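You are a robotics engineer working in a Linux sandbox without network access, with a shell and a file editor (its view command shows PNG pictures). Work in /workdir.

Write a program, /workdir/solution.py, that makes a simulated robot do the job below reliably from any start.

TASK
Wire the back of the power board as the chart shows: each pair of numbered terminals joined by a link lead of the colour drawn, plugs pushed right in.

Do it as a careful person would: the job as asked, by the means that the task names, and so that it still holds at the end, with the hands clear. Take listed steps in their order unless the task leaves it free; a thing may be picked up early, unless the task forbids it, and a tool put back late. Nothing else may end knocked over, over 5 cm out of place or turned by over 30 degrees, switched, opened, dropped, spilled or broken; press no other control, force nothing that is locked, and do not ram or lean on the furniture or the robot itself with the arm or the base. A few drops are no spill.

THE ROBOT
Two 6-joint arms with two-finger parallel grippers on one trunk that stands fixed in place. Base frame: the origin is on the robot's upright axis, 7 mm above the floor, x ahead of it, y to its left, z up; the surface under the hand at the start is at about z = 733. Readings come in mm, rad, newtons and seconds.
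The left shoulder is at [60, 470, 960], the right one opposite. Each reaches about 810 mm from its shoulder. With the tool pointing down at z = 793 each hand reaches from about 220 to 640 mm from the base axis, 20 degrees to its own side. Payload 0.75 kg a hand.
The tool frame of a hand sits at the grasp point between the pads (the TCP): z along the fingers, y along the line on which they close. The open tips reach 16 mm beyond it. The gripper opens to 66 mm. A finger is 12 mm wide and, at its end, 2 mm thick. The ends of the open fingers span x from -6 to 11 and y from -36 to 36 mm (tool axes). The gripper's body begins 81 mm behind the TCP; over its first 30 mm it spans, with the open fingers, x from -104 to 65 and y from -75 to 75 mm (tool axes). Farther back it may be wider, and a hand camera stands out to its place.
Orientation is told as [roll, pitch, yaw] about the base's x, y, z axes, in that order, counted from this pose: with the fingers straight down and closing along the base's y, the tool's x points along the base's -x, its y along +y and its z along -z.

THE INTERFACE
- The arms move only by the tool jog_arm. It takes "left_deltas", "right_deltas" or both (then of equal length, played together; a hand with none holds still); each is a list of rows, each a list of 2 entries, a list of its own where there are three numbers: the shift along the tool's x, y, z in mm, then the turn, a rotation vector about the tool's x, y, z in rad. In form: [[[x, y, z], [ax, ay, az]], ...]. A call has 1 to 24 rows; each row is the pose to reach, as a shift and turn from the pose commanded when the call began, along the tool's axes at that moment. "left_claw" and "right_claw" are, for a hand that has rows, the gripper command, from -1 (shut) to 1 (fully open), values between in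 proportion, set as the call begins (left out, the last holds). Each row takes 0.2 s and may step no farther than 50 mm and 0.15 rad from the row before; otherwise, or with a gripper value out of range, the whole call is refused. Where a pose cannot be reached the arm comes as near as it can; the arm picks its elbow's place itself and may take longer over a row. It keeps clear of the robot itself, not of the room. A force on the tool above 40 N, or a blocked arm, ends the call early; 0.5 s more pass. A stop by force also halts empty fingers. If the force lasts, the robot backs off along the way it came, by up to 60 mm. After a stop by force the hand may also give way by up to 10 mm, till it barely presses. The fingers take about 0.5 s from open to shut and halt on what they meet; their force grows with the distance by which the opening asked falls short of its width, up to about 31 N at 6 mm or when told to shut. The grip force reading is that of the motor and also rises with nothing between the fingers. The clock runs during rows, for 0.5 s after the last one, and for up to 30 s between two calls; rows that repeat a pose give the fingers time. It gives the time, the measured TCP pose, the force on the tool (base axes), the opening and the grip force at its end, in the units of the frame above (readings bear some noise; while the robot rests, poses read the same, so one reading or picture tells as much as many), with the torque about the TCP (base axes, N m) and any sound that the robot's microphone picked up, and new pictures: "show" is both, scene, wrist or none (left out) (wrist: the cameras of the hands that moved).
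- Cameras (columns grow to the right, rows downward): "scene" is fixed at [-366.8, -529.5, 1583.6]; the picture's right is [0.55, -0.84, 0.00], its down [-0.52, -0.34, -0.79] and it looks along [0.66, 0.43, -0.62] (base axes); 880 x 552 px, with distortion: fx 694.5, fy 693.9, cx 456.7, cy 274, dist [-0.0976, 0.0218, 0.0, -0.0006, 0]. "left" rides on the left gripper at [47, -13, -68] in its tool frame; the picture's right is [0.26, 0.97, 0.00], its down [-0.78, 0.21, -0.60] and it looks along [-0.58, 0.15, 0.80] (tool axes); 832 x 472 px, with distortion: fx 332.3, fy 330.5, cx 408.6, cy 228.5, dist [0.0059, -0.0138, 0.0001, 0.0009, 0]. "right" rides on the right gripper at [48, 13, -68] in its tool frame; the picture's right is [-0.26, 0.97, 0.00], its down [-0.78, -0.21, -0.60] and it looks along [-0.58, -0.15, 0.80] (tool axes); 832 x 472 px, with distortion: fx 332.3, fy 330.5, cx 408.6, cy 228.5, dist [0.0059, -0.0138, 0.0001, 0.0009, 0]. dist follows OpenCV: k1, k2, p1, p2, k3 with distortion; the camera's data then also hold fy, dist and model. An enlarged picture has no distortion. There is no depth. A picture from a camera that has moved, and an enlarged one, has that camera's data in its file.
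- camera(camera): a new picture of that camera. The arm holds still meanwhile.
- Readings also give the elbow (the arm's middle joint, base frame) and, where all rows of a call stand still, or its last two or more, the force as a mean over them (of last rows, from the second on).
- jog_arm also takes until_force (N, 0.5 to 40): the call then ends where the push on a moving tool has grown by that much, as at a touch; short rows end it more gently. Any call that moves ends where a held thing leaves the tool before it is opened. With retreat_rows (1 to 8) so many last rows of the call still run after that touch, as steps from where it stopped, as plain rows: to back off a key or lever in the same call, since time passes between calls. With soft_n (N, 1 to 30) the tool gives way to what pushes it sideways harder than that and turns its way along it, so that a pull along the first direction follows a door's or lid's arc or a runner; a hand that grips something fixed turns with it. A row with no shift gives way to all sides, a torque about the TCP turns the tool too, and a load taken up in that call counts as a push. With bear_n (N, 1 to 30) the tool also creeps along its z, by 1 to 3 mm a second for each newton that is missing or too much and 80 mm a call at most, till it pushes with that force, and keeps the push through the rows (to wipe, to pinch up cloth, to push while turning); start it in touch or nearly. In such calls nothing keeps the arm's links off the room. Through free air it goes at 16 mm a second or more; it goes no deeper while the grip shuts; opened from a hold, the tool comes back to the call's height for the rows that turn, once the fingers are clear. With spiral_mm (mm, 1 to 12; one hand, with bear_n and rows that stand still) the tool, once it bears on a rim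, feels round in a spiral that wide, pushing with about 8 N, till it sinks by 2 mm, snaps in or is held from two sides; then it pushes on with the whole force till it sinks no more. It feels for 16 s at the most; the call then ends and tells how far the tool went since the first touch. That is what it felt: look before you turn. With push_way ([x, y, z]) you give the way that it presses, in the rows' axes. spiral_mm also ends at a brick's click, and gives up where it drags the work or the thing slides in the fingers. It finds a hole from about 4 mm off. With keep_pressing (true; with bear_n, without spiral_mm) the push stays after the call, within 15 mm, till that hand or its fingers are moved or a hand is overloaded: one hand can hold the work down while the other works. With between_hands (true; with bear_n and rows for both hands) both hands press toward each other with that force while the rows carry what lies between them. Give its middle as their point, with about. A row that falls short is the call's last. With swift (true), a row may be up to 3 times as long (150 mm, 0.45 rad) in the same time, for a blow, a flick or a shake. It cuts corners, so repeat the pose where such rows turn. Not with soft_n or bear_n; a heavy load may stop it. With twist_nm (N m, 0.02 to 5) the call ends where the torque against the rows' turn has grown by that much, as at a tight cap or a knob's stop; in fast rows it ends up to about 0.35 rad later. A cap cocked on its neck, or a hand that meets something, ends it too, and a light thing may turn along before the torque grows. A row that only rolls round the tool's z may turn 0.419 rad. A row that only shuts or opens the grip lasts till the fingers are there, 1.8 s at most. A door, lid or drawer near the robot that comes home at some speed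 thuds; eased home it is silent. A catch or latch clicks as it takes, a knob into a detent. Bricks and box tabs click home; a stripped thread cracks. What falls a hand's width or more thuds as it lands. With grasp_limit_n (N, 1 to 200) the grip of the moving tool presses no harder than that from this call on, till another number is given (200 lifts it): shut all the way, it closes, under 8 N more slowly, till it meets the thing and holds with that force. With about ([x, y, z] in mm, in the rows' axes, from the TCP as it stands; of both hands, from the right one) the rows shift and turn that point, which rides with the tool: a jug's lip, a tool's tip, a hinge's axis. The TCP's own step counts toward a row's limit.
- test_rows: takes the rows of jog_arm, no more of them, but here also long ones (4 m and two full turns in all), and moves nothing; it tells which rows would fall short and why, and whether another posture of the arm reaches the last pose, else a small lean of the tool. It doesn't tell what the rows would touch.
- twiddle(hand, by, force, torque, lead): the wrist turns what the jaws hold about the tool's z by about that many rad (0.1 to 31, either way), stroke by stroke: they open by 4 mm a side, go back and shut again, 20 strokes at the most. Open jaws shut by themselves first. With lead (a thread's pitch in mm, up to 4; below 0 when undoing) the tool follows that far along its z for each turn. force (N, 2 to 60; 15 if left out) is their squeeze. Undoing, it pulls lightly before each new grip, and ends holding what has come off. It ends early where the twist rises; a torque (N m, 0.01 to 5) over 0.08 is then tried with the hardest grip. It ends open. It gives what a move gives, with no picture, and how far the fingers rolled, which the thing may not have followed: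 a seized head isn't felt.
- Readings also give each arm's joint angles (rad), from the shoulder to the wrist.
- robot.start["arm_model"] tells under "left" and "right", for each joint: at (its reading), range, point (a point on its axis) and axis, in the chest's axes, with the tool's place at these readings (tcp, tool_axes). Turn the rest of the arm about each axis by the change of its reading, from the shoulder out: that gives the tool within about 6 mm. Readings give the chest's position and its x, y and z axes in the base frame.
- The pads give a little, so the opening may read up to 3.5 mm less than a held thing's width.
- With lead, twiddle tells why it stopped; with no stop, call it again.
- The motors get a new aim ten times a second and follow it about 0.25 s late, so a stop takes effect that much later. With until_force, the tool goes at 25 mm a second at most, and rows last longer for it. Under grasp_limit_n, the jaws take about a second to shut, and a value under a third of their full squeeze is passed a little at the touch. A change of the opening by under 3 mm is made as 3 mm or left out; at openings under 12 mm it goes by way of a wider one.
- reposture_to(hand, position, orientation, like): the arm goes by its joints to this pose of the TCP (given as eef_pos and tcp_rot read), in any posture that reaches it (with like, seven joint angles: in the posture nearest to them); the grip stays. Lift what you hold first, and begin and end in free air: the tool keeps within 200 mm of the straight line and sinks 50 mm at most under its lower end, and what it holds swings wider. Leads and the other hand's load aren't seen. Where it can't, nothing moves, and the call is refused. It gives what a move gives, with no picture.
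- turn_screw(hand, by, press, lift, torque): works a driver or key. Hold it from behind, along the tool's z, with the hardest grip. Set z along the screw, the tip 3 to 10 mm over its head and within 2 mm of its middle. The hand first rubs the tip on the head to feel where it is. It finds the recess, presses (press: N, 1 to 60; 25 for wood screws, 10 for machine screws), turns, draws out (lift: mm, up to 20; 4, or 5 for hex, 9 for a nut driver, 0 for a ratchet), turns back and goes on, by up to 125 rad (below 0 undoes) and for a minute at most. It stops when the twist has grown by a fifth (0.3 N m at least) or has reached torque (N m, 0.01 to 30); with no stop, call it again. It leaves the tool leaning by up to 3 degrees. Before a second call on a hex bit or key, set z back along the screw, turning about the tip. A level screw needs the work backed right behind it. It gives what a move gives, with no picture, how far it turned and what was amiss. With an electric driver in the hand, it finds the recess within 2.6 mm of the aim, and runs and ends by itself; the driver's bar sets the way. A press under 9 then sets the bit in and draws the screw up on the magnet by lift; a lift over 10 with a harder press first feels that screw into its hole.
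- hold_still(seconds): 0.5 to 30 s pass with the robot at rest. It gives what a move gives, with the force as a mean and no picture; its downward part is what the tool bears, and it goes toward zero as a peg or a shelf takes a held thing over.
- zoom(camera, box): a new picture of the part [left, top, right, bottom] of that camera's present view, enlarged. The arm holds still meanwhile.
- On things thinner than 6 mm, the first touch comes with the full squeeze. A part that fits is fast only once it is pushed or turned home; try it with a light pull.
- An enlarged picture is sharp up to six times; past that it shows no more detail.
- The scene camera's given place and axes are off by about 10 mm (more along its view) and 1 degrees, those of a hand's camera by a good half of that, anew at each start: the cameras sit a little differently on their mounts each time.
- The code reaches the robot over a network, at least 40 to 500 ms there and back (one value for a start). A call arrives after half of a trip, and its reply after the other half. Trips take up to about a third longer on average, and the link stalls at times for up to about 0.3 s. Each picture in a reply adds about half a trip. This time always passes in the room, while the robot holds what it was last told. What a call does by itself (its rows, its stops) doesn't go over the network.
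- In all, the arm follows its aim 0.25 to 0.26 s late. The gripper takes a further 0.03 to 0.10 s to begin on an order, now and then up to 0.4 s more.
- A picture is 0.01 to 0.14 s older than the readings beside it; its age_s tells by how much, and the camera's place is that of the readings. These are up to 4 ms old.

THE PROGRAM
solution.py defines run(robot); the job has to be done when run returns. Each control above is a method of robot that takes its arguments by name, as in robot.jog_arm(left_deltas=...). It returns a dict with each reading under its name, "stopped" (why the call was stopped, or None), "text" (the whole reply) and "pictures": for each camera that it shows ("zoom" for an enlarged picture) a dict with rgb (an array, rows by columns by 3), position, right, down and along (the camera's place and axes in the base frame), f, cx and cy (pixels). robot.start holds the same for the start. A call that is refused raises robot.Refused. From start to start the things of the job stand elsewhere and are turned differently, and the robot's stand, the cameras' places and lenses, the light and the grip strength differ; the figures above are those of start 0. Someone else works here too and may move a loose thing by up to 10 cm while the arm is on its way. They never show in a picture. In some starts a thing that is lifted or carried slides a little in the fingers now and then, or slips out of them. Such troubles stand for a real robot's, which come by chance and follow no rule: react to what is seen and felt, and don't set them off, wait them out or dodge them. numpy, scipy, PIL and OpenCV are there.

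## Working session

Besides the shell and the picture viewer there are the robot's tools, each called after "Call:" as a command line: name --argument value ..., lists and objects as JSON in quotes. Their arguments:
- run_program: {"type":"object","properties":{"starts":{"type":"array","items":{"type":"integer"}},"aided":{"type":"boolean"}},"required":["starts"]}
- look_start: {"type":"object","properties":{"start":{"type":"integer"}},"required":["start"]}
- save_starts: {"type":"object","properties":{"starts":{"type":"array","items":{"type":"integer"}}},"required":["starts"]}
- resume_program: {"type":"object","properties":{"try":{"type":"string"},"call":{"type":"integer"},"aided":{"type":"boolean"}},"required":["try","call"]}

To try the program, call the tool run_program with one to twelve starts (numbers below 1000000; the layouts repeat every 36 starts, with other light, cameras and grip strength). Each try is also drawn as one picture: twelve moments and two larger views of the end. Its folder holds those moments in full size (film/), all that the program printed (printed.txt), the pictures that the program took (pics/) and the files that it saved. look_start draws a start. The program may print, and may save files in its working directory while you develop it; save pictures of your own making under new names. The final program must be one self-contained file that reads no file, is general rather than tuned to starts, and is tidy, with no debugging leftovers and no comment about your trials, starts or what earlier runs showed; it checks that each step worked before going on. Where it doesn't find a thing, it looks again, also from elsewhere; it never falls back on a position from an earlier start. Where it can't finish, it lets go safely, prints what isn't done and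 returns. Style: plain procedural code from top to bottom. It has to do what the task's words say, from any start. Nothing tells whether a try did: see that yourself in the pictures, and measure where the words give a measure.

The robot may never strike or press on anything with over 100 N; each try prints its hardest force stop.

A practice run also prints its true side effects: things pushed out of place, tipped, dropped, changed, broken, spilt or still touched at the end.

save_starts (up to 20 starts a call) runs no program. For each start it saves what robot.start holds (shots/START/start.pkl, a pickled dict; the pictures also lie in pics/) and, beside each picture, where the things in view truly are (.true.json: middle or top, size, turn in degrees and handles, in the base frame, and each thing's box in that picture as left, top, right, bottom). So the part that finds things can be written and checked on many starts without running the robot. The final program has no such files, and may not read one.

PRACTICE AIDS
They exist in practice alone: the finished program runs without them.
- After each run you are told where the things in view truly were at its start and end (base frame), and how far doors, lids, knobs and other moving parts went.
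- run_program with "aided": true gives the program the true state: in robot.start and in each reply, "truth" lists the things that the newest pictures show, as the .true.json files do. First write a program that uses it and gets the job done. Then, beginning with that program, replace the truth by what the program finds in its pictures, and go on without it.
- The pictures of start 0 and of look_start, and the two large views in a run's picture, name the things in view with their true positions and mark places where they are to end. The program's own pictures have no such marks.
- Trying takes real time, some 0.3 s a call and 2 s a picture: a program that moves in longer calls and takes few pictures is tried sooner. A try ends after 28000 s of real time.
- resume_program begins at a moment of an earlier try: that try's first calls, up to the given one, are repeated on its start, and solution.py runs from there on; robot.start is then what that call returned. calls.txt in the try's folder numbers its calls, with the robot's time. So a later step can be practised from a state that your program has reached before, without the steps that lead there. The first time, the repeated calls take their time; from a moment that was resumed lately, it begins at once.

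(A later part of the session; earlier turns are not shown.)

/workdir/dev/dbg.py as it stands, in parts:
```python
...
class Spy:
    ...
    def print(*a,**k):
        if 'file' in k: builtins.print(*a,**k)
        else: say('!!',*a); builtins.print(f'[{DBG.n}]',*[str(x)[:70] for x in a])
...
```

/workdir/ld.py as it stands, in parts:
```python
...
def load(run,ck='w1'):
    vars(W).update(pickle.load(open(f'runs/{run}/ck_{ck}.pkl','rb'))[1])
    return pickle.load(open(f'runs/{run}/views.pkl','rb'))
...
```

Call:
run_program --starts '[69,70,71,72,74,75,76,77,78,79,80,81]'

```text
start 69: the program ran to its end; ended at 1690 s after 1273 calls; force stops 0; side effects: none; picture: runs/054_start69/film.png
truly, at the start (base frame, mm): yellow link lead middle [717.0, 398.0, 742.0]; yellow link plug middle [634.0, 404.0, 745.0], turned 106.0 degrees; yellow link plug middle [676.0, 315.0, 745.0], turned 147.0 degrees; green link lead middle [457.0, 260.0, 753.0]; green link plug middle [347.0, 296.0, 756.0], turned 83.0 degrees; green link plug middle [345.0, 266.0, 756.0], turned 84.0 degrees; red link lead middle [446.0, 196.0, 754.0]; red link plug middle [383.0, 234.0, 756.0], turned 96.0 degrees; red link plug middle [379.0, 191.0, 756.0], turned 68.0 degrees; black link lead middle [450.0, 142.0, 753.0]; black link plug middle [337.0, 165.0, 756.0], turned 86.0 degrees; black link plug middle [335.0, 136.0, 756.0], turned 86.0 degrees; yellow link lead middle [450.0, -563.0, 742.0]; yellow link plug middle [369.0, -561.0, 745.0], turned 111.0 degrees; yellow link plug middle [380.0, -588.0, 745.0], turned 90.0 degrees; black link lead middle [382.0, -313.0, 753.0]
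truly, at the end (base frame, mm): yellow link lead middle [470.0, -118.0, 854.0]; yellow link plug middle [451.0, -166.0, 799.0], turned 106.0 degrees; yellow link plug middle [439.0, -59.0, 799.0], turned -50.0 degrees; green link lead middle [435.0, -114.0, 825.0]; green link plug middle [448.0, -201.0, 799.0], turned -9.0 degrees; green link plug middle [420.0, 45.0, 799.0], turned 130.0 degrees; red link lead middle [494.0, 3.0, 844.0]; red link plug middle [458.0, -8.0, 799.0], turned -123.0 degrees; red link plug middle [473.0, 41.0, 799.0], turned 72.0 degrees; black link lead middle [454.0, -68.0, 844.0]; black link plug middle [407.0, -198.0, 799.0], turned -48.0 degrees; black link plug middle [446.0, 43.0, 799.0], turned -179.0 degrees; yellow link lead middle [478.0, -92.0, 851.0]; yellow link plug middle [450.0, -112.0, 799.0], turned 117.0 degrees; yellow link plug middle [465.0, -61.0, 799.0], turned -77.0 degrees; black link lead middle [398.0, -137.0, 802.0]
Plugged in: 1 to 4 (red), 8 to 9 (yellow), 7 to 11 (yellow), 5 to 6 (red), 10 to 12 (black), 3 to 13 (green), 2 to 14 (black)

start 70: the program ran to its end; ended at 1673 s after 1284 calls; force stops 0; side effects: none; picture: runs/054_start70/film.png
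truly, at the start (base frame, mm): yellow link lead middle [555.0, 489.0, 744.0]; yellow link plug middle [477.0, 543.0, 747.0], turned 43.0 degrees; yellow link plug middle [511.0, 503.0, 748.0], turned 27.0 degrees; green link lead middle [434.0, 274.0, 758.0]; green link plug middle [330.0, 348.0, 759.0], turned 80.0 degrees; green link plug middle [369.0, 324.0, 760.0], turned 19.0 degrees; red link lead middle [385.0, 244.0, 757.0]; red link plug middle [327.0, 277.0, 759.0], turned 88.0 degrees; red link plug middle [311.0, 208.0, 759.0], turned 128.0 degrees; black link lead middle [458.0, 214.0, 758.0]; black link plug middle [348.0, 200.0, 760.0], turned 92.0 degrees; black link plug middle [360.0, 171.0, 759.0], turned 133.0 degrees; yellow link lead middle [498.0, -598.0, 744.0]; yellow link plug middle [452.0, -532.0, 747.0], turned 47.0 degrees; yellow link plug middle [430.0, -555.0, 747.0], turned 47.0 degrees; black link lead middle [426.0, -264.0, 757.0]
truly, at the end (base frame, mm): yellow link lead middle [449.0, -76.0, 824.0]; yellow link plug middle [460.0, -145.0, 805.0], turned 107.0 degrees; yellow link plug middle [442.0, -30.0, 805.0], turned -175.0 degrees; green link lead middle [434.0, -46.0, 823.0]; green link plug middle [418.0, 80.0, 805.0], turned 142.0 degrees; green link plug middle [458.0, -183.0, 805.0], turned 155.0 degrees; red link lead middle [473.0, 44.0, 873.0]; red link plug middle [460.0, 25.0, 805.0], turned -143.0 degrees; red link plug middle [474.0, 78.0, 805.0], turned 40.0 degrees; black link lead middle [416.0, -28.0, 830.0]; black link plug middle [414.0, -181.0, 805.0], turned -26.0 degrees; black link plug middle [446.0, 79.0, 805.0], turned 10.0 degrees; yellow link lead middle [458.0, -74.0, 821.0]; yellow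 link plug middle [470.0, -31.0, 805.0], turned -36.0 degrees; yellow link plug middle [456.0, -87.0, 805.0], turned 141.0 degrees; black link lead middle [402.0, -146.0, 805.0]
Plugged in: 1 to 4 (red), 8 to 9 (yellow), 7 to 11 (yellow), 5 to 6 (red), 10 to 12 (black), 3 to 13 (green), 2 to 14 (black)

start 71: the program ran to its end; ended at 1808 s after 1308 calls; force stops 0; side effects: none; picture: runs/054_start71/film.png
truly, at the start (base frame, mm): yellow link lead middle [587.0, 573.0, 742.0]; yellow link plug middle [503.0, 601.0, 744.0], turned 62.0 degrees; yellow link plug middle [525.0, 558.0, 744.0], turned 69.0 degrees; green link lead middle [570.0, 336.0, 753.0]; green link plug middle [478.0, 364.0, 756.0], turned 81.0 degrees; green link plug middle [448.0, 353.0, 756.0], turned 77.0 degrees; red link lead middle [499.0, 260.0, 754.0]; red link plug middle [495.0, 329.0, 756.0], turned 32.0 degrees; red link plug middle [414.0, 282.0, 756.0], turned 77.0 degrees; black link lead middle [535.0, 200.0, 753.0]; black link plug middle [430.0, 253.0, 756.0], turned 76.0 degrees; black link plug middle [420.0, 194.0, 756.0], turned 57.0 degrees; yellow link lead middle [612.0, -590.0, 742.0]; yellow link plug middle [564.0, -527.0, 744.0], turned 49.0 degrees; yellow link plug middle [543.0, -551.0, 744.0], turned 48.0 degrees; black link lead middle [473.0, -210.0, 753.0]
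truly, at the end (base frame, mm): yellow link lead middle [507.0, -35.0, 823.0]; yellow link plug middle [509.0, -91.0, 799.0], turned 159.0 degrees; yellow link plug middle [508.0, 18.0, 799.0], turned 140.0 degrees; green link lead middle [500.0, 9.0, 816.0]; green link plug middle [503.0, -126.0, 799.0], turned 30.0 degrees; green link plug middle [501.0, 124.0, 799.0], turned 63.0 degrees; red link lead middle [549.0, 82.0, 861.0]; red link plug middle [532.0, 67.0, 799.0], turned -140.0 degrees; red link plug middle [552.0, 114.0, 799.0], turned 58.0 degrees; black link lead middle [485.0, 24.0, 822.0]; black link plug middle [462.0, -119.0, 799.0], turned -6.0 degrees; black link plug middle [526.0, 119.0, 799.0], turned 20.0 degrees; yellow link lead middle [550.0, -24.0, 815.0]; yellow link plug middle [514.0, -36.0, 799.0], turned 113.0 degrees; yellow link plug middle [534.0, 13.0, 799.0], turned -130.0 degrees; black link lead middle [458.0, -78.0, 804.0]
Plugged in: 1 to 4 (red), 8 to 9 (yellow), 7 to 11 (yellow), 5 to 6 (red), 10 to 12 (black), 3 to 13 (green), 2 to 14 (black)

start 72: the program ran to its end; ended at 2053 s after 1208 calls; force stops 0; side effects: none; picture: runs/054_start72/film.png
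truly, at the start (base frame, mm): yellow link lead middle [507.0, 532.0, 735.0]; yellow link plug middle [479.0, 590.0, 738.0], turned 77.0 degrees; yellow link plug middle [414.0, 558.0, 738.0], turned 66.0 degrees; green link lead middle [372.0, 432.0, 747.0]; green link plug middle [234.0, 435.0, 750.0], turned 93.0 degrees; green link plug middle [296.0, 390.0, 750.0], turned 107.0 degrees; red link lead middle [331.0, 358.0, 747.0]; red link plug middle [264.0, 373.0, 750.0], turned 84.0 degrees; red link plug middle [256.0, 343.0, 750.0], turned 92.0 degrees; black link lead middle [369.0, 294.0, 747.0]; black link plug middle [252.0, 312.0, 750.0], turned 113.0 degrees; black link plug middle [265.0, 234.0, 750.0], turned 85.0 degrees; yellow link lead middle [414.0, -530.0, 735.0]; yellow link plug middle [360.0, -471.0, 738.0], turned 54.0 degrees; yellow link plug middle [341.0, -497.0, 738.0], turned 54.0 degrees; black link lead middle [342.0, -163.0, 747.0]
truly, at the end (base frame, mm): yellow link lead middle [382.0, 4.0, 814.0]; yellow link plug middle [392.0, -46.0, 796.0], turned 19.0 degrees; yellow link plug middle [368.0, 68.0, 796.0], turned 87.0 degrees; green link lead middle [372.0, 48.0, 837.0]; green link plug middle [393.0, -84.0, 796.0], turned 6.0 degrees; green link plug middle [337.0, 176.0, 796.0], turned 37.0 degrees; red link lead middle [414.0, 150.0, 815.0]; red link plug middle [393.0, 177.0, 796.0], turned 97.0 degrees; red link plug middle [382.0, 124.0, 796.0], turned 151.0 degrees; black link lead middle [343.0, 55.0, 815.0]; black link plug middle [349.0, -85.0, 796.0], turned -37.0 degrees; black link plug middle [365.0, 177.0, 796.0], turned 99.0 degrees; yellow link lead middle [390.0, 51.0, 814.0]; yellow link plug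 middle [385.0, 12.0, 796.0], turned 106.0 degrees; yellow link plug middle [396.0, 68.0, 796.0], turned 178.0 degrees; black link lead middle [334.0, -18.0, 798.0]
Socket 8: a plug sits awkwardly in the fingers
Plugged in: 1 to 4 (red), 8 to 9 (yellow), 7 to 11 (yellow), 5 to 6 (red), 10 to 12 (black), 3 to 13 (green), 2 to 14 (black)

start 74: the program ran to its end; ended at 2091 s after 1457 calls; force stops 0; side effects: none; picture: runs/054_start74/film.png
truly, at the start (base frame, mm): yellow link lead middle [582.0, 331.0, 737.0]; yellow link plug middle [528.0, 388.0, 740.0], turned 55.0 degrees; yellow link plug middle [510.0, 361.0, 740.0], turned 55.0 degrees; green link lead middle [551.0, 204.0, 753.0]; green link plug middle [495.0, 221.0, 751.0], turned 36.0 degrees; green link plug middle [442.0, 251.0, 751.0], turned 74.0 degrees; red link lead middle [509.0, 143.0, 750.0]; red link plug middle [453.0, 197.0, 752.0], turned 35.0 degrees; red link plug middle [459.0, 83.0, 752.0], turned 158.0 degrees; black link lead middle [533.0, 80.0, 748.0]; black link plug middle [438.0, 151.0, 751.0], turned 57.0 degrees; black link plug middle [435.0, 121.0, 751.0], turned 86.0 degrees; yellow link lead middle [538.0, -656.0, 737.0]; yellow link plug middle [519.0, -595.0, 740.0], turned 64.0 degrees; yellow link plug middle [446.0, -623.0, 740.0], turned 50.0 degrees; black link lead middle [442.0, -345.0, 749.0]
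truly, at the end (base frame, mm): yellow link lead middle [519.0, -171.0, 861.0]; yellow link plug middle [510.0, -218.0, 794.0], turned 163.0 degrees; yellow link plug middle [508.0, -110.0, 794.0], turned -34.0 degrees; green link lead middle [483.0, -134.0, 808.0]; green link plug middle [503.0, -253.0, 794.0], turned -57.0 degrees; green link plug middle [500.0, -6.0, 794.0], turned 121.0 degrees; red link lead middle [561.0, -39.0, 802.0]; red link plug middle [552.0, -15.0, 794.0], turned 67.0 degrees; red link plug middle [532.0, -62.0, 794.0], turned 158.0 degrees; black link lead middle [497.0, -95.0, 823.0]; black link plug middle [526.0, -10.0, 794.0], turned -136.0 degrees; black link plug middle [463.0, -246.0, 794.0], turned 95.0 degrees; yellow link lead middle [512.0, -147.0, 810.0]; yellow link plug middle [534.0, -115.0, 794.0], turned -24.0 degrees; yellow link plug middle [514.0, -164.0, 794.0], turned 96.0 degrees; black link lead middle [455.0, -221.0, 796.0]
Socket 8: the fingers slid off a plug's tail
Socket 14: stopped in row 11 (right hand): the held thing left the tool; the commanded pose is now the measured one
Socket 14: stopped in row 12 (right hand): the held thing left the tool; the commanded pose is now the measured one
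Plugged in: 1 to 4 (red), 8 to 9 (yellow), 7 to 11 (yellow), 5 to 6 (red), 10 to 12 (black), 3 to 13 (green), 2 to 14 (black)

start 75: the program ran to its end; ended at 1694 s after 1231 calls; force stops 0; side effects: none; picture: runs/054_start75/film.png
truly, at the start (base frame, mm): yellow link lead middle [607.0, 560.0, 743.0]; yellow link plug middle [545.0, 600.0, 746.0], turned 67.0 degrees; yellow link plug middle [531.0, 588.0, 746.0], turned 66.0 degrees; green link lead middle [437.0, 401.0, 754.0]; green link plug middle [344.0, 421.0, 757.0], turned 94.0 degrees; green link plug middle [312.0, 407.0, 757.0], turned 101.0 degrees; red link lead middle [366.0, 360.0, 755.0]; red link plug middle [294.0, 328.0, 757.0], turned 137.0 degrees; red link plug middle [325.0, 320.0, 757.0], turned 98.0 degrees; black link lead middle [475.0, 285.0, 754.0]; black link plug middle [354.0, 282.0, 757.0], turned 97.0 degrees; black link plug middle [383.0, 239.0, 757.0], turned 120.0 degrees; yellow link lead middle [668.0, -512.0, 743.0]; yellow link plug middle [608.0, -467.0, 746.0], turned 83.0 degrees; yellow link plug middle [578.0, -526.0, 746.0], turned 88.0 degrees; black link lead middle [444.0, -171.0, 754.0]
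truly, at the end (base frame, mm): yellow link lead middle [468.0, 56.0, 822.0]; yellow link plug middle [479.0, 67.0, 801.0], turned 71.0 degrees; yellow link plug middle [469.0, 13.0, 801.0], turned -123.0 degrees; green link lead middle [447.0, 69.0, 834.0]; green link plug middle [424.0, 170.0, 802.0], turned 77.0 degrees; green link plug middle [476.0, -79.0, 801.0], turned 108.0 degrees; red link lead middle [506.0, 139.0, 846.0]; red link plug middle [477.0, 171.0, 801.0], turned 82.0 degrees; red link plug middle [467.0, 120.0, 801.0], turned 80.0 degrees; black link lead middle [435.0, 66.0, 818.0]; black link plug middle [434.0, -80.0, 801.0], turned 18.0 degrees; black link plug middle [451.0, 171.0, 801.0], turned 13.0 degrees; yellow link lead middle [487.0, 16.0, 861.0]; yellow link plug middle [476.0, -43.0, 802.0], turned 120.0 degrees; yellow link plug middle [453.0, 66.0, 802.0], turned -35.0 degrees; black link lead middle [430.0, -13.0, 810.0]
Plugged in: 1 to 4 (red), 8 to 9 (yellow), 7 to 11 (yellow), 5 to 6 (red), 10 to 12 (black), 3 to 13 (green), 2 to 14 (black)

start 76: the program ran to its end; ended at 1640 s after 1239 calls; force stops 0; side effects: none; picture: runs/054_start76/film.png
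truly, at the start (base frame, mm): yellow link lead middle [708.0, 395.0, 738.0]; yellow link plug middle [668.0, 462.0, 741.0], turned 44.0 degrees; yellow link plug middle [612.0, 361.0, 741.0], turned 103.0 degrees; green link lead middle [446.0, 253.0, 750.0]; green link plug middle [327.0, 238.0, 752.0], turned 113.0 degrees; green link plug middle [344.0, 269.0, 752.0], turned 85.0 degrees; red link lead middle [425.0, 209.0, 750.0]; red link plug middle [347.0, 230.0, 752.0], turned 90.0 degrees; red link plug middle [368.0, 206.0, 752.0], turned 67.0 degrees; black link lead middle [512.0, 143.0, 749.0]; black link plug middle [400.0, 173.0, 752.0], turned 99.0 degrees; black link plug middle [400.0, 139.0, 752.0], turned 68.0 degrees; yellow link lead middle [493.0, -649.0, 738.0]; yellow link plug middle [390.0, -654.0, 741.0], turned 114.0 degrees; yellow link plug middle [467.0, -690.0, 741.0], turned 86.0 degrees; black link lead middle [526.0, -296.0, 749.0]
truly, at the end (base frame, mm): yellow link lead middle [490.0, -119.0, 828.0]; yellow link plug middle [478.0, -47.0, 795.0], turned -72.0 degrees; yellow link plug middle [504.0, -153.0, 795.0], turned 22.0 degrees; green link lead middle [452.0, -65.0, 813.0]; green link plug middle [447.0, 54.0, 795.0], turned 165.0 degrees; green link plug middle [506.0, -188.0, 795.0], turned -169.0 degrees; red link lead middle [522.0, 25.0, 849.0]; red link plug middle [491.0, 7.0, 795.0], turned -133.0 degrees; red link plug middle [500.0, 57.0, 795.0], turned 70.0 degrees; black link lead middle [453.0, -40.0, 821.0]; black link plug middle [474.0, 56.0, 795.0], turned 33.0 degrees; black link plug middle [464.0, -190.0, 796.0], turned 133.0 degrees; yellow link lead middle [501.0, -84.0, 813.0]; yellow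 link plug middle [496.0, -98.0, 795.0], turned 110.0 degrees; yellow link plug middle [505.0, -45.0, 795.0], turned -163.0 degrees; black link lead middle [445.0, -167.0, 799.0]
Socket 13: the fingers slid off a plug's tail
Plugged in: 1 to 4 (red), 8 to 9 (yellow), 7 to 11 (yellow), 5 to 6 (red), 10 to 12 (black), 3 to 13 (green), 2 to 14 (black)

start 77: the program ran to its end; ended at 1928 s after 1225 calls; force stops 0; side effects: none; picture: runs/054_start77/film.png
truly, at the start (base frame, mm): yellow link lead middle [433.0, 564.0, 751.0]; yellow link plug middle [369.0, 613.0, 753.0], turned 69.0 degrees; yellow link plug middle [358.0, 583.0, 753.0], turned 70.0 degrees; green link lead middle [431.0, 449.0, 761.0]; green link plug middle [316.0, 430.0, 765.0], turned 138.0 degrees; green link plug middle [338.0, 428.0, 764.0], turned 123.0 degrees; red link lead middle [414.0, 366.0, 762.0]; red link plug middle [330.0, 395.0, 765.0], turned 76.0 degrees; red link plug middle [371.0, 353.0, 764.0], turned 58.0 degrees; black link lead middle [449.0, 317.0, 762.0]; black link plug middle [350.0, 305.0, 765.0], turned 96.0 degrees; black link plug middle [364.0, 234.0, 765.0], turned 153.0 degrees; yellow link lead middle [545.0, -388.0, 751.0]; yellow link plug middle [475.0, -424.0, 753.0], turned 129.0 degrees; yellow link plug middle [495.0, -449.0, 753.0], turned 128.0 degrees; black link lead middle [495.0, -155.0, 762.0]
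truly, at the end (base frame, mm): yellow link lead middle [516.0, 63.0, 815.0]; yellow link plug middle [497.0, 47.0, 807.0], turned -75.0 degrees; yellow link plug middle [506.0, 99.0, 807.0], turned 79.0 degrees; green link lead middle [466.0, 81.0, 828.0]; green link plug middle [508.0, -42.0, 807.0], turned 50.0 degrees; green link plug middle [448.0, 198.0, 808.0], turned 71.0 degrees; red link lead middle [517.0, 174.0, 824.0]; red link plug middle [492.0, 151.0, 807.0], turned -69.0 degrees; red link plug middle [500.0, 201.0, 807.0], turned 107.0 degrees; black link lead middle [537.0, 12.0, 845.0]; black link plug middle [468.0, 45.0, 807.0], turned 69.0 degrees; black link plug middle [465.0, -9.0, 807.0], turned 143.0 degrees; yellow link lead middle [492.0, 62.0, 849.0]; yellow link plug middle [480.0, 98.0, 807.0], turned -169.0 degrees; yellow link plug middle [506.0, -7.0, 808.0], turned -149.0 degrees; black link lead middle [450.0, 67.0, 824.0]
Plugged in: 1 to 4 (red), 8 to 9 (yellow), 7 to 11 (yellow), 5 to 6 (red), 10 to 12 (black), 3 to 13 (green), 2 to 14 (black)

start 78: the program ran to its end; ended at 2122 s after 1203 calls; force stops 0; side effects: none; picture: runs/054_start78/film.png
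truly, at the start (base frame, mm): yellow link lead middle [649.0, 440.0, 744.0]; yellow link plug middle [548.0, 451.0, 747.0], turned 86.0 degrees; yellow link plug middle [618.0, 398.0, 747.0], turned 70.0 degrees; green link lead middle [444.0, 285.0, 757.0]; green link plug middle [377.0, 333.0, 759.0], turned 131.0 degrees; green link plug middle [333.0, 326.0, 759.0], turned 35.0 degrees; red link lead middle [427.0, 267.0, 756.0]; red link plug middle [346.0, 267.0, 759.0], turned 90.0 degrees; red link plug middle [377.0, 234.0, 759.0], turned 84.0 degrees; black link lead middle [446.0, 212.0, 757.0]; black link plug middle [330.0, 230.0, 759.0], turned 65.0 degrees; black link plug middle [363.0, 154.0, 759.0], turned 153.0 degrees; yellow link lead middle [362.0, -557.0, 744.0]; yellow link plug middle [284.0, -537.0, 747.0], turned 84.0 degrees; yellow link plug middle [283.0, -580.0, 747.0], turned 99.0 degrees; black link lead middle [410.0, -319.0, 756.0]
truly, at the end (base frame, mm): yellow link lead middle [455.0, -96.0, 836.0]; yellow link plug middle [463.0, -154.0, 805.0], turned -175.0 degrees; yellow link plug middle [450.0, -40.0, 805.0], turned 156.0 degrees; green link lead middle [428.0, -51.0, 826.0]; green link plug middle [460.0, -192.0, 805.0], turned 78.0 degrees; green link plug middle [430.0, 70.0, 805.0], turned 35.0 degrees; red link lead middle [508.0, 33.0, 857.0]; red link plug middle [486.0, 66.0, 805.0], turned 77.0 degrees; red link plug middle [470.0, 15.0, 805.0], turned 72.0 degrees; black link lead middle [427.0, -33.0, 837.0]; black link plug middle [458.0, 68.0, 805.0], turned 2.0 degrees; black link plug middle [417.0, -188.0, 805.0], turned 120.0 degrees; yellow link lead middle [485.0, -78.0, 866.0]; yellow link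 plug middle [461.0, -96.0, 805.0], turned 122.0 degrees; yellow link plug middle [477.0, -42.0, 805.0], turned -78.0 degrees; black link lead middle [408.0, -116.0, 808.0]
Plugged in: 1 to 4 (red), 8 to 9 (yellow), 7 to 11 (yellow), 5 to 6 (red), 10 to 12 (black), 3 to 13 (green), 2 to 14 (black)

start 79: the program ran to its end; ended at 1460 s after 1001 calls; force stops 2, the hardest at 60 N; side effects: pw board tipped; picture: runs/054_start79/film.png
truly, at the start (base frame, mm): yellow link lead middle [589.0, 401.0, 739.0]; yellow link plug middle [534.0, 454.0, 741.0], turned 52.0 degrees; yellow link plug middle [514.0, 429.0, 741.0], turned 52.0 degrees; green link lead middle [482.0, 242.0, 749.0]; green link plug middle [390.0, 265.0, 752.0], turned 128.0 degrees; green link plug middle [361.0, 237.0, 752.0], turned 84.0 degrees; red link lead middle [464.0, 168.0, 750.0]; red link plug middle [398.0, 201.0, 752.0], turned 64.0 degrees; red link plug middle [399.0, 164.0, 752.0], turned 98.0 degrees; black link lead middle [457.0, 113.0, 749.0]; black link plug middle [332.0, 147.0, 752.0], turned 41.0 degrees; black link plug middle [376.0, 96.0, 752.0], turned 112.0 degrees; yellow link lead middle [676.0, -605.0, 739.0]; yellow link plug middle [599.0, -590.0, 741.0], turned 91.0 degrees; yellow link plug middle [600.0, -622.0, 741.0], turned 91.0 degrees; black link lead middle [477.0, -373.0, 749.0]
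truly, at the end (base frame, mm): yellow link lead middle [398.0, -135.0, 795.0]; yellow link plug middle [440.0, -200.0, 780.0], turned -17.0 degrees; yellow link plug middle [335.0, -184.0, 797.0], turned -22.0 degrees; green link lead middle [483.0, 243.0, 749.0]; green link plug middle [390.0, 266.0, 752.0], turned 125.0 degrees; green link plug middle [360.0, 238.0, 752.0], turned 83.0 degrees; red link lead middle [507.0, -150.0, 807.0]; red link plug middle [541.0, -191.0, 802.0], turned 9.0 degrees; red link plug middle [492.0, -195.0, 792.0], turned -4.0 degrees; black link lead middle [458.0, 113.0, 749.0]; black link plug middle [333.0, 147.0, 752.0], turned 44.0 degrees; black link plug middle [372.0, 96.0, 752.0], turned 105.0 degrees; yellow link lead middle [426.0, -167.0, 798.0]; yellow link plug middle [389.0, -190.0, 792.0], turned -13.0 degrees; yellow link plug middle [441.0, -186.0, 801.0], turned 178.0 degrees; black link lead middle [465.0, -371.0, 750.0]
Socket 4: a plug sits awkwardly in the fingers
Socket 6: stopped in row 1 (right hand): the force on the tool passed its limit at 60 N (the readings are from after the stop); the commanded pose is now the measured one
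Socket 6: stopped in row 5 (right hand): the force on the tool passed its limit at 52 N (the readings are from after the stop); the commanded pose is now the measured one
Socket 6: a plug was not where it had been seen
Socket 5: a plug was not where it had been seen
Socket 5: a plug's tail could not be taken
Stopped: the board has left its place
Plugged in: 1 to 4 (red), 8 to 9 (yellow), 7 to 11 (yellow)
Not done: 5 to 6 (red), 10 to 12 (black), 3 to 13 (green), 2 to 14 (black)

start 80: the program ran to its end; ended at 1647 s after 1240 calls; force stops 0; side effects: none; picture: runs/054_start80/film.png
truly, at the start (base frame, mm): yellow link lead middle [627.0, 507.0, 748.0]; yellow link plug middle [550.0, 487.0, 751.0], turned 116.0 degrees; yellow link plug middle [564.0, 458.0, 751.0], turned 116.0 degrees; green link lead middle [430.0, 367.0, 760.0]; green link plug middle [331.0, 395.0, 763.0], turned 96.0 degrees; green link plug middle [305.0, 361.0, 763.0], turned 89.0 degrees; red link lead middle [359.0, 340.0, 760.0]; red link plug middle [282.0, 330.0, 763.0], turned 124.0 degrees; red link plug middle [310.0, 316.0, 763.0], turned 130.0 degrees; black link lead middle [435.0, 244.0, 760.0]; black link plug middle [321.0, 274.0, 763.0], turned 114.0 degrees; black link plug middle [324.0, 213.0, 763.0], turned 103.0 degrees; yellow link lead middle [666.0, -489.0, 748.0]; yellow link plug middle [593.0, -522.0, 751.0], turned 125.0 degrees; yellow link plug middle [611.0, -548.0, 751.0], turned 125.0 degrees; black link lead middle [428.0, -214.0, 763.0]
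truly, at the end (base frame, mm): yellow link lead middle [478.0, 3.0, 868.0]; yellow link plug middle [450.0, -26.0, 808.0], turned -130.0 degrees; yellow link plug middle [461.0, 29.0, 808.0], turned 70.0 degrees; green link lead middle [416.0, 15.0, 823.0]; green link plug middle [457.0, -120.0, 808.0], turned 29.0 degrees; green link plug middle [404.0, 135.0, 808.0], turned 76.0 degrees; red link lead middle [451.0, 102.0, 827.0]; red link plug middle [448.0, 84.0, 808.0], turned 17.0 degrees; red link plug middle [459.0, 136.0, 808.0], turned 37.0 degrees; black link lead middle [416.0, 32.0, 840.0]; black link plug middle [432.0, 136.0, 808.0], turned 12.0 degrees; black link plug middle [414.0, -121.0, 808.0], turned 106.0 degrees; yellow link lead middle [469.0, -18.0, 862.0]; yellow link plug middle [457.0, -83.0, 808.0], turned 100.0 degrees; yellow link plug middle [433.0, 29.0, 808.0], turned -84.0 degrees; black link lead middle [403.0, -79.0, 816.0]
Socket 7: the fingers slid off a plug's tail
Plugged in: 1 to 4 (red), 8 to 9 (yellow), 7 to 11 (yellow), 5 to 6 (red), 10 to 12 (black), 3 to 13 (green), 2 to 14 (black)

start 81: the program ran to its end; ended at 1902 s after 1216 calls; force stops 0; side effects: none; picture: runs/054_start81/film.png
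truly, at the start (base frame, mm): yellow link lead middle [696.0, 550.0, 750.0]; yellow link plug middle [624.0, 516.0, 753.0], turned 126.0 degrees; yellow link plug middle [642.0, 490.0, 753.0], turned 126.0 degrees; green link lead middle [485.0, 307.0, 763.0]; green link plug middle [411.0, 338.0, 765.0], turned 63.0 degrees; green link plug middle [367.0, 357.0, 765.0], turned 58.0 degrees; red link lead middle [433.0, 284.0, 762.0]; red link plug middle [366.0, 309.0, 765.0], turned 83.0 degrees; red link plug middle [367.0, 276.0, 765.0], turned 115.0 degrees; black link lead middle [441.0, 207.0, 762.0]; black link plug middle [329.0, 225.0, 765.0], turned 38.0 degrees; black link plug middle [367.0, 128.0, 765.0], turned 105.0 degrees; yellow link lead middle [531.0, -642.0, 750.0]; yellow link plug middle [467.0, -594.0, 753.0], turned 65.0 degrees; yellow link plug middle [453.0, -623.0, 753.0], turned 65.0 degrees; black link lead middle [503.0, -299.0, 762.0]
truly, at the end (base frame, mm): yellow link lead middle [525.0, -64.0, 879.0]; yellow link plug middle [521.0, -124.0, 811.0], turned -177.0 degrees; yellow link plug middle [495.0, -10.0, 811.0], turned -43.0 degrees; green link lead middle [484.0, -28.0, 831.0]; green link plug middle [522.0, -161.0, 811.0], turned 80.0 degrees; green link plug middle [464.0, 97.0, 812.0], turned 41.0 degrees; red link lead middle [548.0, 66.0, 854.0]; red link plug middle [520.0, 99.0, 811.0], turned 79.0 degrees; red link plug middle [509.0, 46.0, 811.0], turned 79.0 degrees; black link lead middle [472.0, -7.0, 841.0]; black link plug middle [492.0, 99.0, 811.0], turned 17.0 degrees; black link plug middle [478.0, -163.0, 811.0], turned 116.0 degrees; yellow link lead middle [530.0, -27.0, 829.0]; yellow link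 plug middle [513.0, -66.0, 811.0], turned 106.0 degrees; yellow link plug middle [523.0, -9.0, 811.0], turned -96.0 degrees; black link lead middle [467.0, -97.0, 816.0]
Plugged in: 1 to 4 (red), 8 to 9 (yellow), 7 to 11 (yellow), 5 to 6 (red), 10 to 12 (black), 3 to 13 (green), 2 to 14 (black)
```

View /workdir/runs/054_start79/film.png

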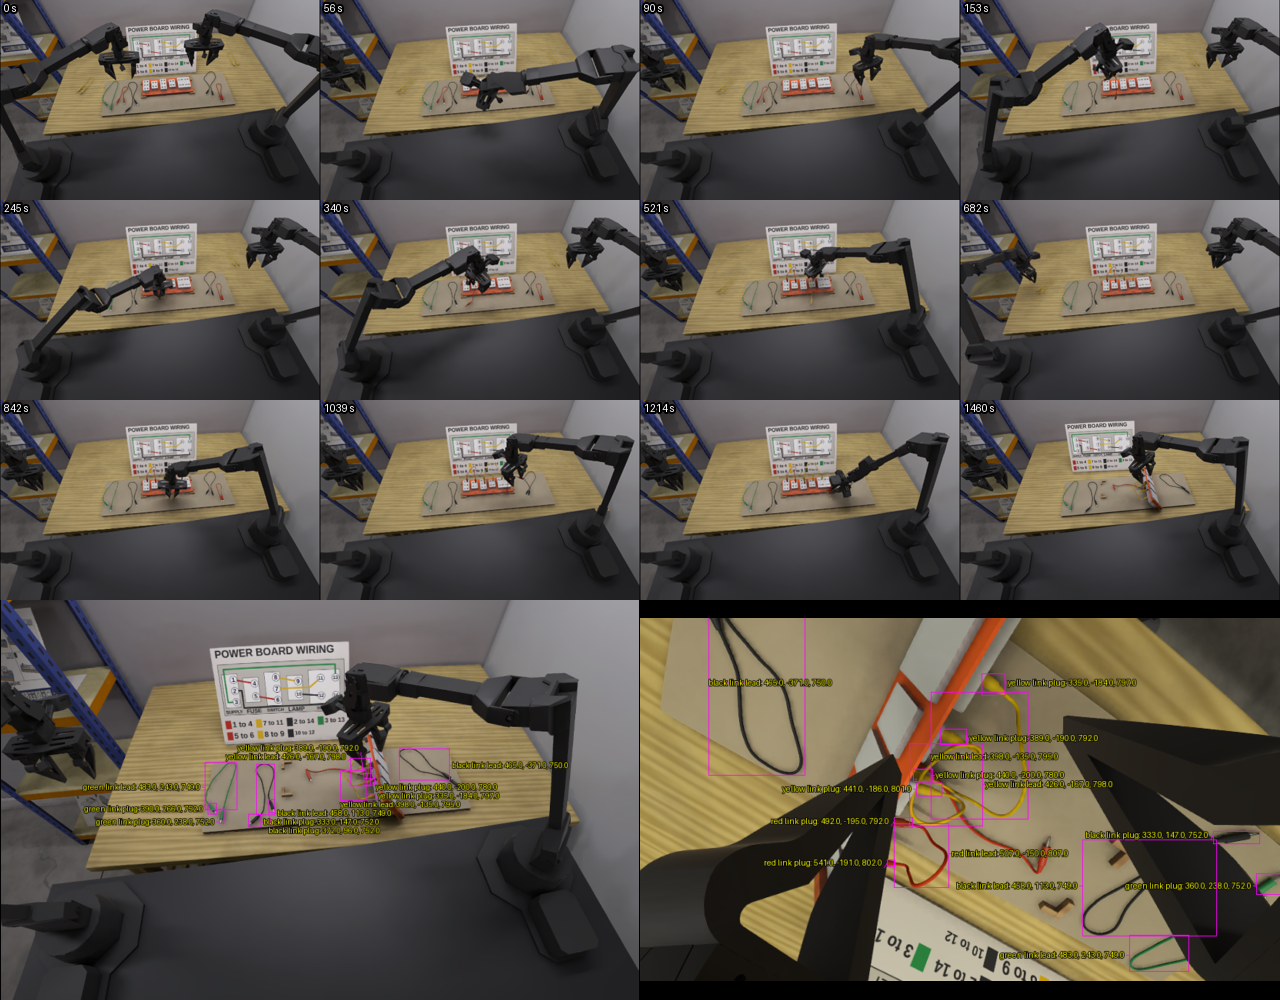

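```bash
cd /workdir/runs/054_start79 && ls . film pics | head -80; wc calls.txt; grep -n -i "stop\|limit at" calls.txt | head; sed -n 770,775p calls.txt | cut -c1-250
```

```text
.:
calls.txt
film
film.png
pics
printed.txt
solution.py

film:
00_0s.png
01_56s.png
02_90s.png
03_153s.png
04_245s.png
05_340s.png
06_521s.png
07_682s.png
08_842s.png
09_1039s.png
10_1214s.png
11_1460s.png

pics:
000_left.json
000_left.png
000_right.json
000_right.png
000_scene.json
000_scene.png
005_zoom.json
005_zoom.png
008_zoom.json
008_zoom.png
012_zoom.json
012_zoom.png
015_zoom.json
015_zoom.png
019_zoom.json
019_zoom.png
022_zoom.json
022_zoom.png
026_zoom.json
026_zoom.png
029_zoom.json
029_zoom.png
033_zoom.json
033_zoom.png
038_zoom.json
038_zoom.png
042_zoom.json
042_zoom.png
045_zoom.json
045_zoom.png
049_zoom.json
049_zoom.png
053_zoom.json
053_zoom.png
056_zoom.json
056_zoom.png
060_zoom.json
060_zoom.png
064_zoom.json
064_zoom.png
068_zoom.json
068_zoom.png
072_zoom.json
072_zoom.png
073_zoom.json
073_zoom.png
074_zoom.json
074_zoom.png
075_zoom.json
075_zoom.png
076_zoom.json
076_zoom.png
077_zoom.json
077_zoom.png
078_zoom.json
078_zoom.png
079_zoom.json
 1001  4004 19889 calls.txt
770 1087.2 s zoom
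771 1089.2 s zoom
772 1093.8 s jog_arm
773 1094.9 s hold_still
774 1095.1 s zoom
775 1095.7 s zoom
```

```bash
cd /workdir && ls runs/054_start79/pics/*.png | wc -l; ls runs/054_start79/pics/*.png | sed 's/.*\///' | sort -n | tail -70 | tr '\n' ' '; cat > pz.py <<'E'
import sys,glob,cv2,numpy as np,re,os
run,lo,hi,cols,sc=sys.argv[1],int(sys.argv[2]),int(sys.argv[3]),int(sys.argv[4]),float(sys.argv[5])
F=sorted((int(os.path.basename(f).split('_')[0]),f) for f in glob.glob(f'runs/{run}/pics/*.png'))
F=F[lo:] if lo<0 else [f for f in F if lo<=f[0]<=hi]
ims=[]
for n,f in F:
    im=cv2.resize(cv2.imread(f),(int(832*sc),int(472*sc)),interpolation=cv2.INTER_AREA); cv2.putText(im,str(n),(4,18),0,.6,(0,255,255),2); ims.append(im)
ims+=[0*ims[0]]*(-len(ims)%cols)
cv2.imwrite('tmp/m.png',np.vstack([np.hstack(ims[i:i+cols]) for i in range(0,len(ims),cols)])); print(len(F))
E
```

```text
203
775_zoom.png 791_zoom.png 794_zoom.png 795_zoom.png 796_zoom.png 797_zoom.png 798_zoom.png 799_zoom.png 800_zoom.png 802_zoom.png 806_zoom.png 809_zoom.png 818_zoom.png 821_zoom.png 822_zoom.png 823_zoom.png 824_zoom.png 825_zoom.png 826_zoom.png 827_zoom.png 828_zoom.png 832_zoom.png 833_zoom.png 834_zoom.png 835_zoom.png 836_zoom.png 837_zoom.png 838_zoom.png 839_zoom.png 842_zoom.png 845_zoom.png 849_zoom.png 867_zoom.png 868_zoom.png 869_zoom.png 870_zoom.png 871_zoom.png 872_zoom.png 873_zoom.png 874_zoom.png 877_zoom.png 880_zoom.png 883_zoom.png 893_zoom.png 906_zoom.png 911_zoom.png 936_zoom.png 945_zoom.png 946_zoom.png 949_zoom.png 950_zoom.png 951_zoom.png 952_zoom.png 954_zoom.png 955_zoom.png 956_zoom.png 957_zoom.png 962_zoom.png 965_zoom.png 976_zoom.png 980_zoom.png 985_zoom.png 986_zoom.png 989_zoom.png 992_zoom.png 1002_zoom.png 1013_zoom.png 1018_zoom.png 1061_zoom.png 1064_zoom.png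 
```

```bash
cd /workdir && python3 pz.py 054_start79 867 1100 5 .42; cat runs/054_start79/pics/976_zoom.json | tr -d ' \n'
```

```text
38
{"position":[359.4,-142.3,1011.6],"right":[-0.5113,0.8527,-0.1074],"down":[0.786,0.5145,0.3427],"along":[0.3475,0.0908,-0.9332],"f":310.0,"cx":408.5,"cy":228.5,"age_s":0.123}
```

View /workdir/tmp/m.png

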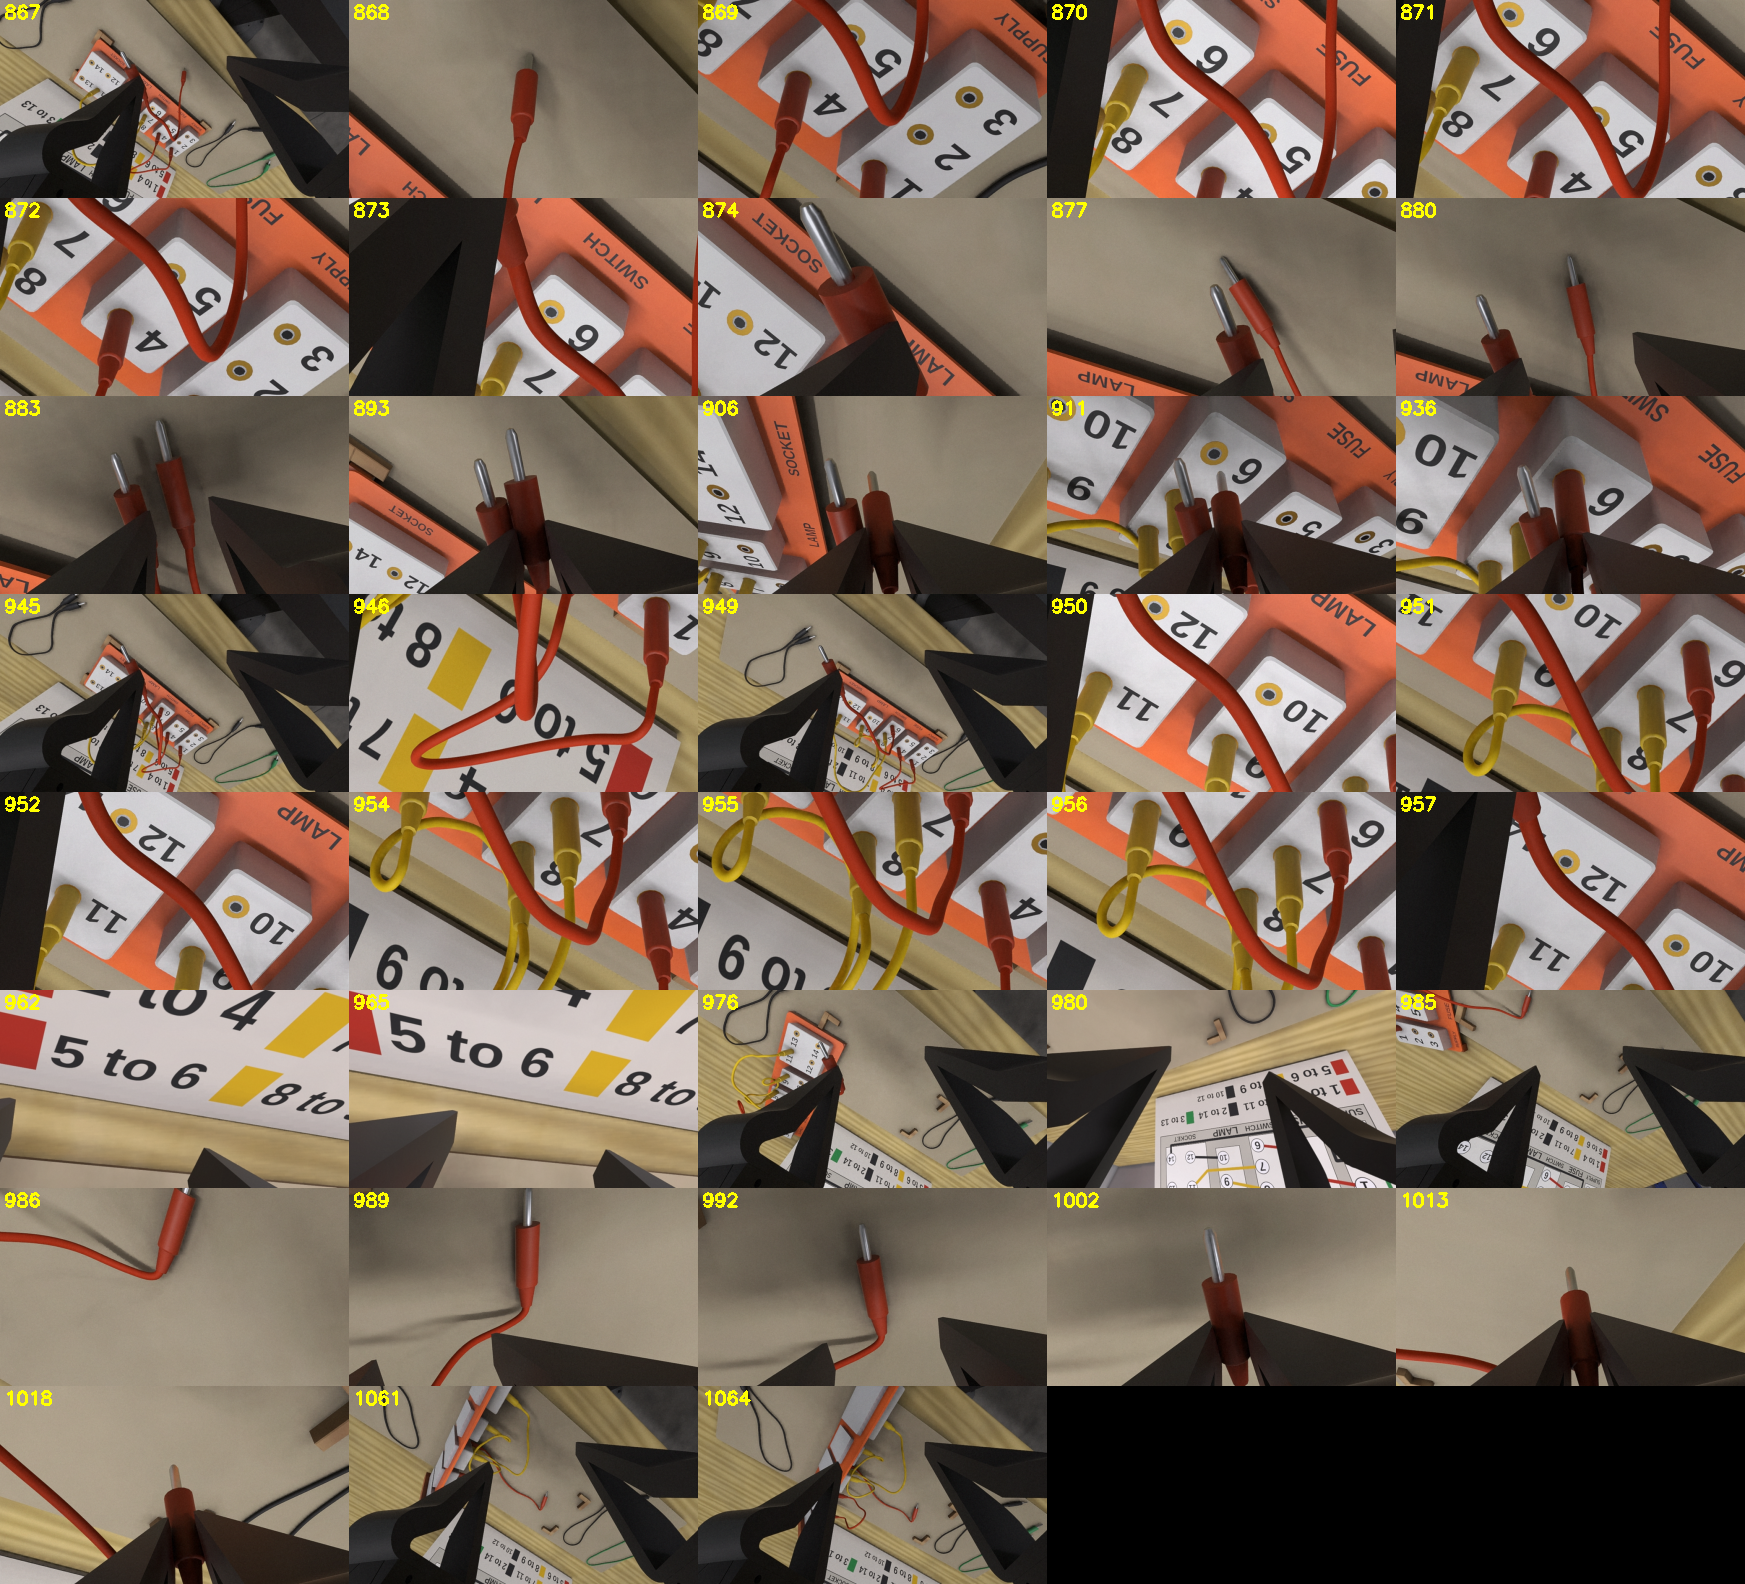

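```bash
cd /workdir && python3 pz.py 054_start79 770 867 5 .42; python3 - <<'E'
import json
for n in (794,802,806,809,818,821,832,842,845,849,867):
    j=json.load(open(f'/workdir/runs/054_start79/pics/{n}_zoom.json')); print(n,j['position'],j['along'],j['f'])
E
sed -n 735,815p runs/054_start79/calls.txt | awk '{printf "%s:%s:%s ",$1,$2,substr($4,1,1)}'
```

```text
34
794 [315.9, -230.1, 1010.7] [0.3501, 0.0765, -0.9336] 310.0
802 [315.9, -230.1, 1010.7] [0.3501, 0.0765, -0.9336] 1772.4
806 [575.3, -249.5, 919.8] [-0.6112, 0.0868, -0.7867] 899.6
809 [573.5, -205.2, 901.2] [-0.6166, 0.0796, -0.7832] 775.9
818 [346.7, -133.0, 1010.9] [0.3334, 0.1098, -0.9364] 310.0
821 [468.7, -211.1, 1013.0] [0.3588, 0.0094, -0.9334] 310.0
832 [402.0, -196.2, 1011.5] [0.3566, 0.0478, -0.9331] 310.0
842 [333.4, -130.4, 904.3] [0.5716, -0.1183, -0.812] 902.4
845 [340.6, -173.0, 883.6] [0.5671, -0.1188, -0.8151] 766.5
849 [337.3, -171.4, 844.3] [0.5685, -0.0887, -0.8179] 707.9
867 [301.3, -117.7, 1011.7] [0.3243, 0.1475, -0.9344] 310.0
735:1026.4:z 736:1028.8:j 737:1030.0:h 738:1030.1:z 739:1030.8:z 740:1031.7:z 741:1033.6:z 742:1035.6:z 743:1037.5:z 744:1039.5:z 745:1041.5:z 746:1049.4:j 747:1050.6:j 748:1051.8:h 749:1051.9:z 750:1053.1:j 751:1054.2:h 752:1054.3:z 753:1060.8:j 754:1062.0:j 755:1062.9:j 756:1064.1:j 757:1065.3:j 758:1070.8:j 759:1071.8:j 760:1072.9:h 761:1073.1:z 762:1076.0:j 763:1077.3:h 764:1077.5:z 765:1078.1:z 766:1079.0:z 767:1080.9:z 768:1082.9:z 769:1085.0:z 770:1087.2:z 771:1089.2:z 772:1093.8:j 773:1094.9:h 774:1095.1:z 775:1095.7:z 776:1096.7:z 777:1098.7:z 778:1100.8:z 779:1103.0:z 780:1105.2:z 781:1107.3:z 782:1113.5:j 783:1114.6:h 784:1114.8:z 785:1115.9:j 786:1117.0:h 787:1117.2:z 788:1122.7:j 789:1123.5:j 790:1124.7:h 791:1124.8:z 792:1126.4:j 793:1127.9:j 794:1129.2:j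 795:1130.7:j 796:1131.9:j 797:1136.0:j 798:1137.5:j 799:1139.1:j 800:1141.0:j 801:1143.4:j 802:1144.7:j 803:1146.9:j 804:1149.2:j 805:1150.5:j 806:1152.9:j 807:1154.1:h 808:1154.2:z 809:1154.9:z 810:1155.8:z 811:1157.8:z 812:1159.9:z 813:1162.1:z 814:1164.2:z 815:1166.4:z 
```

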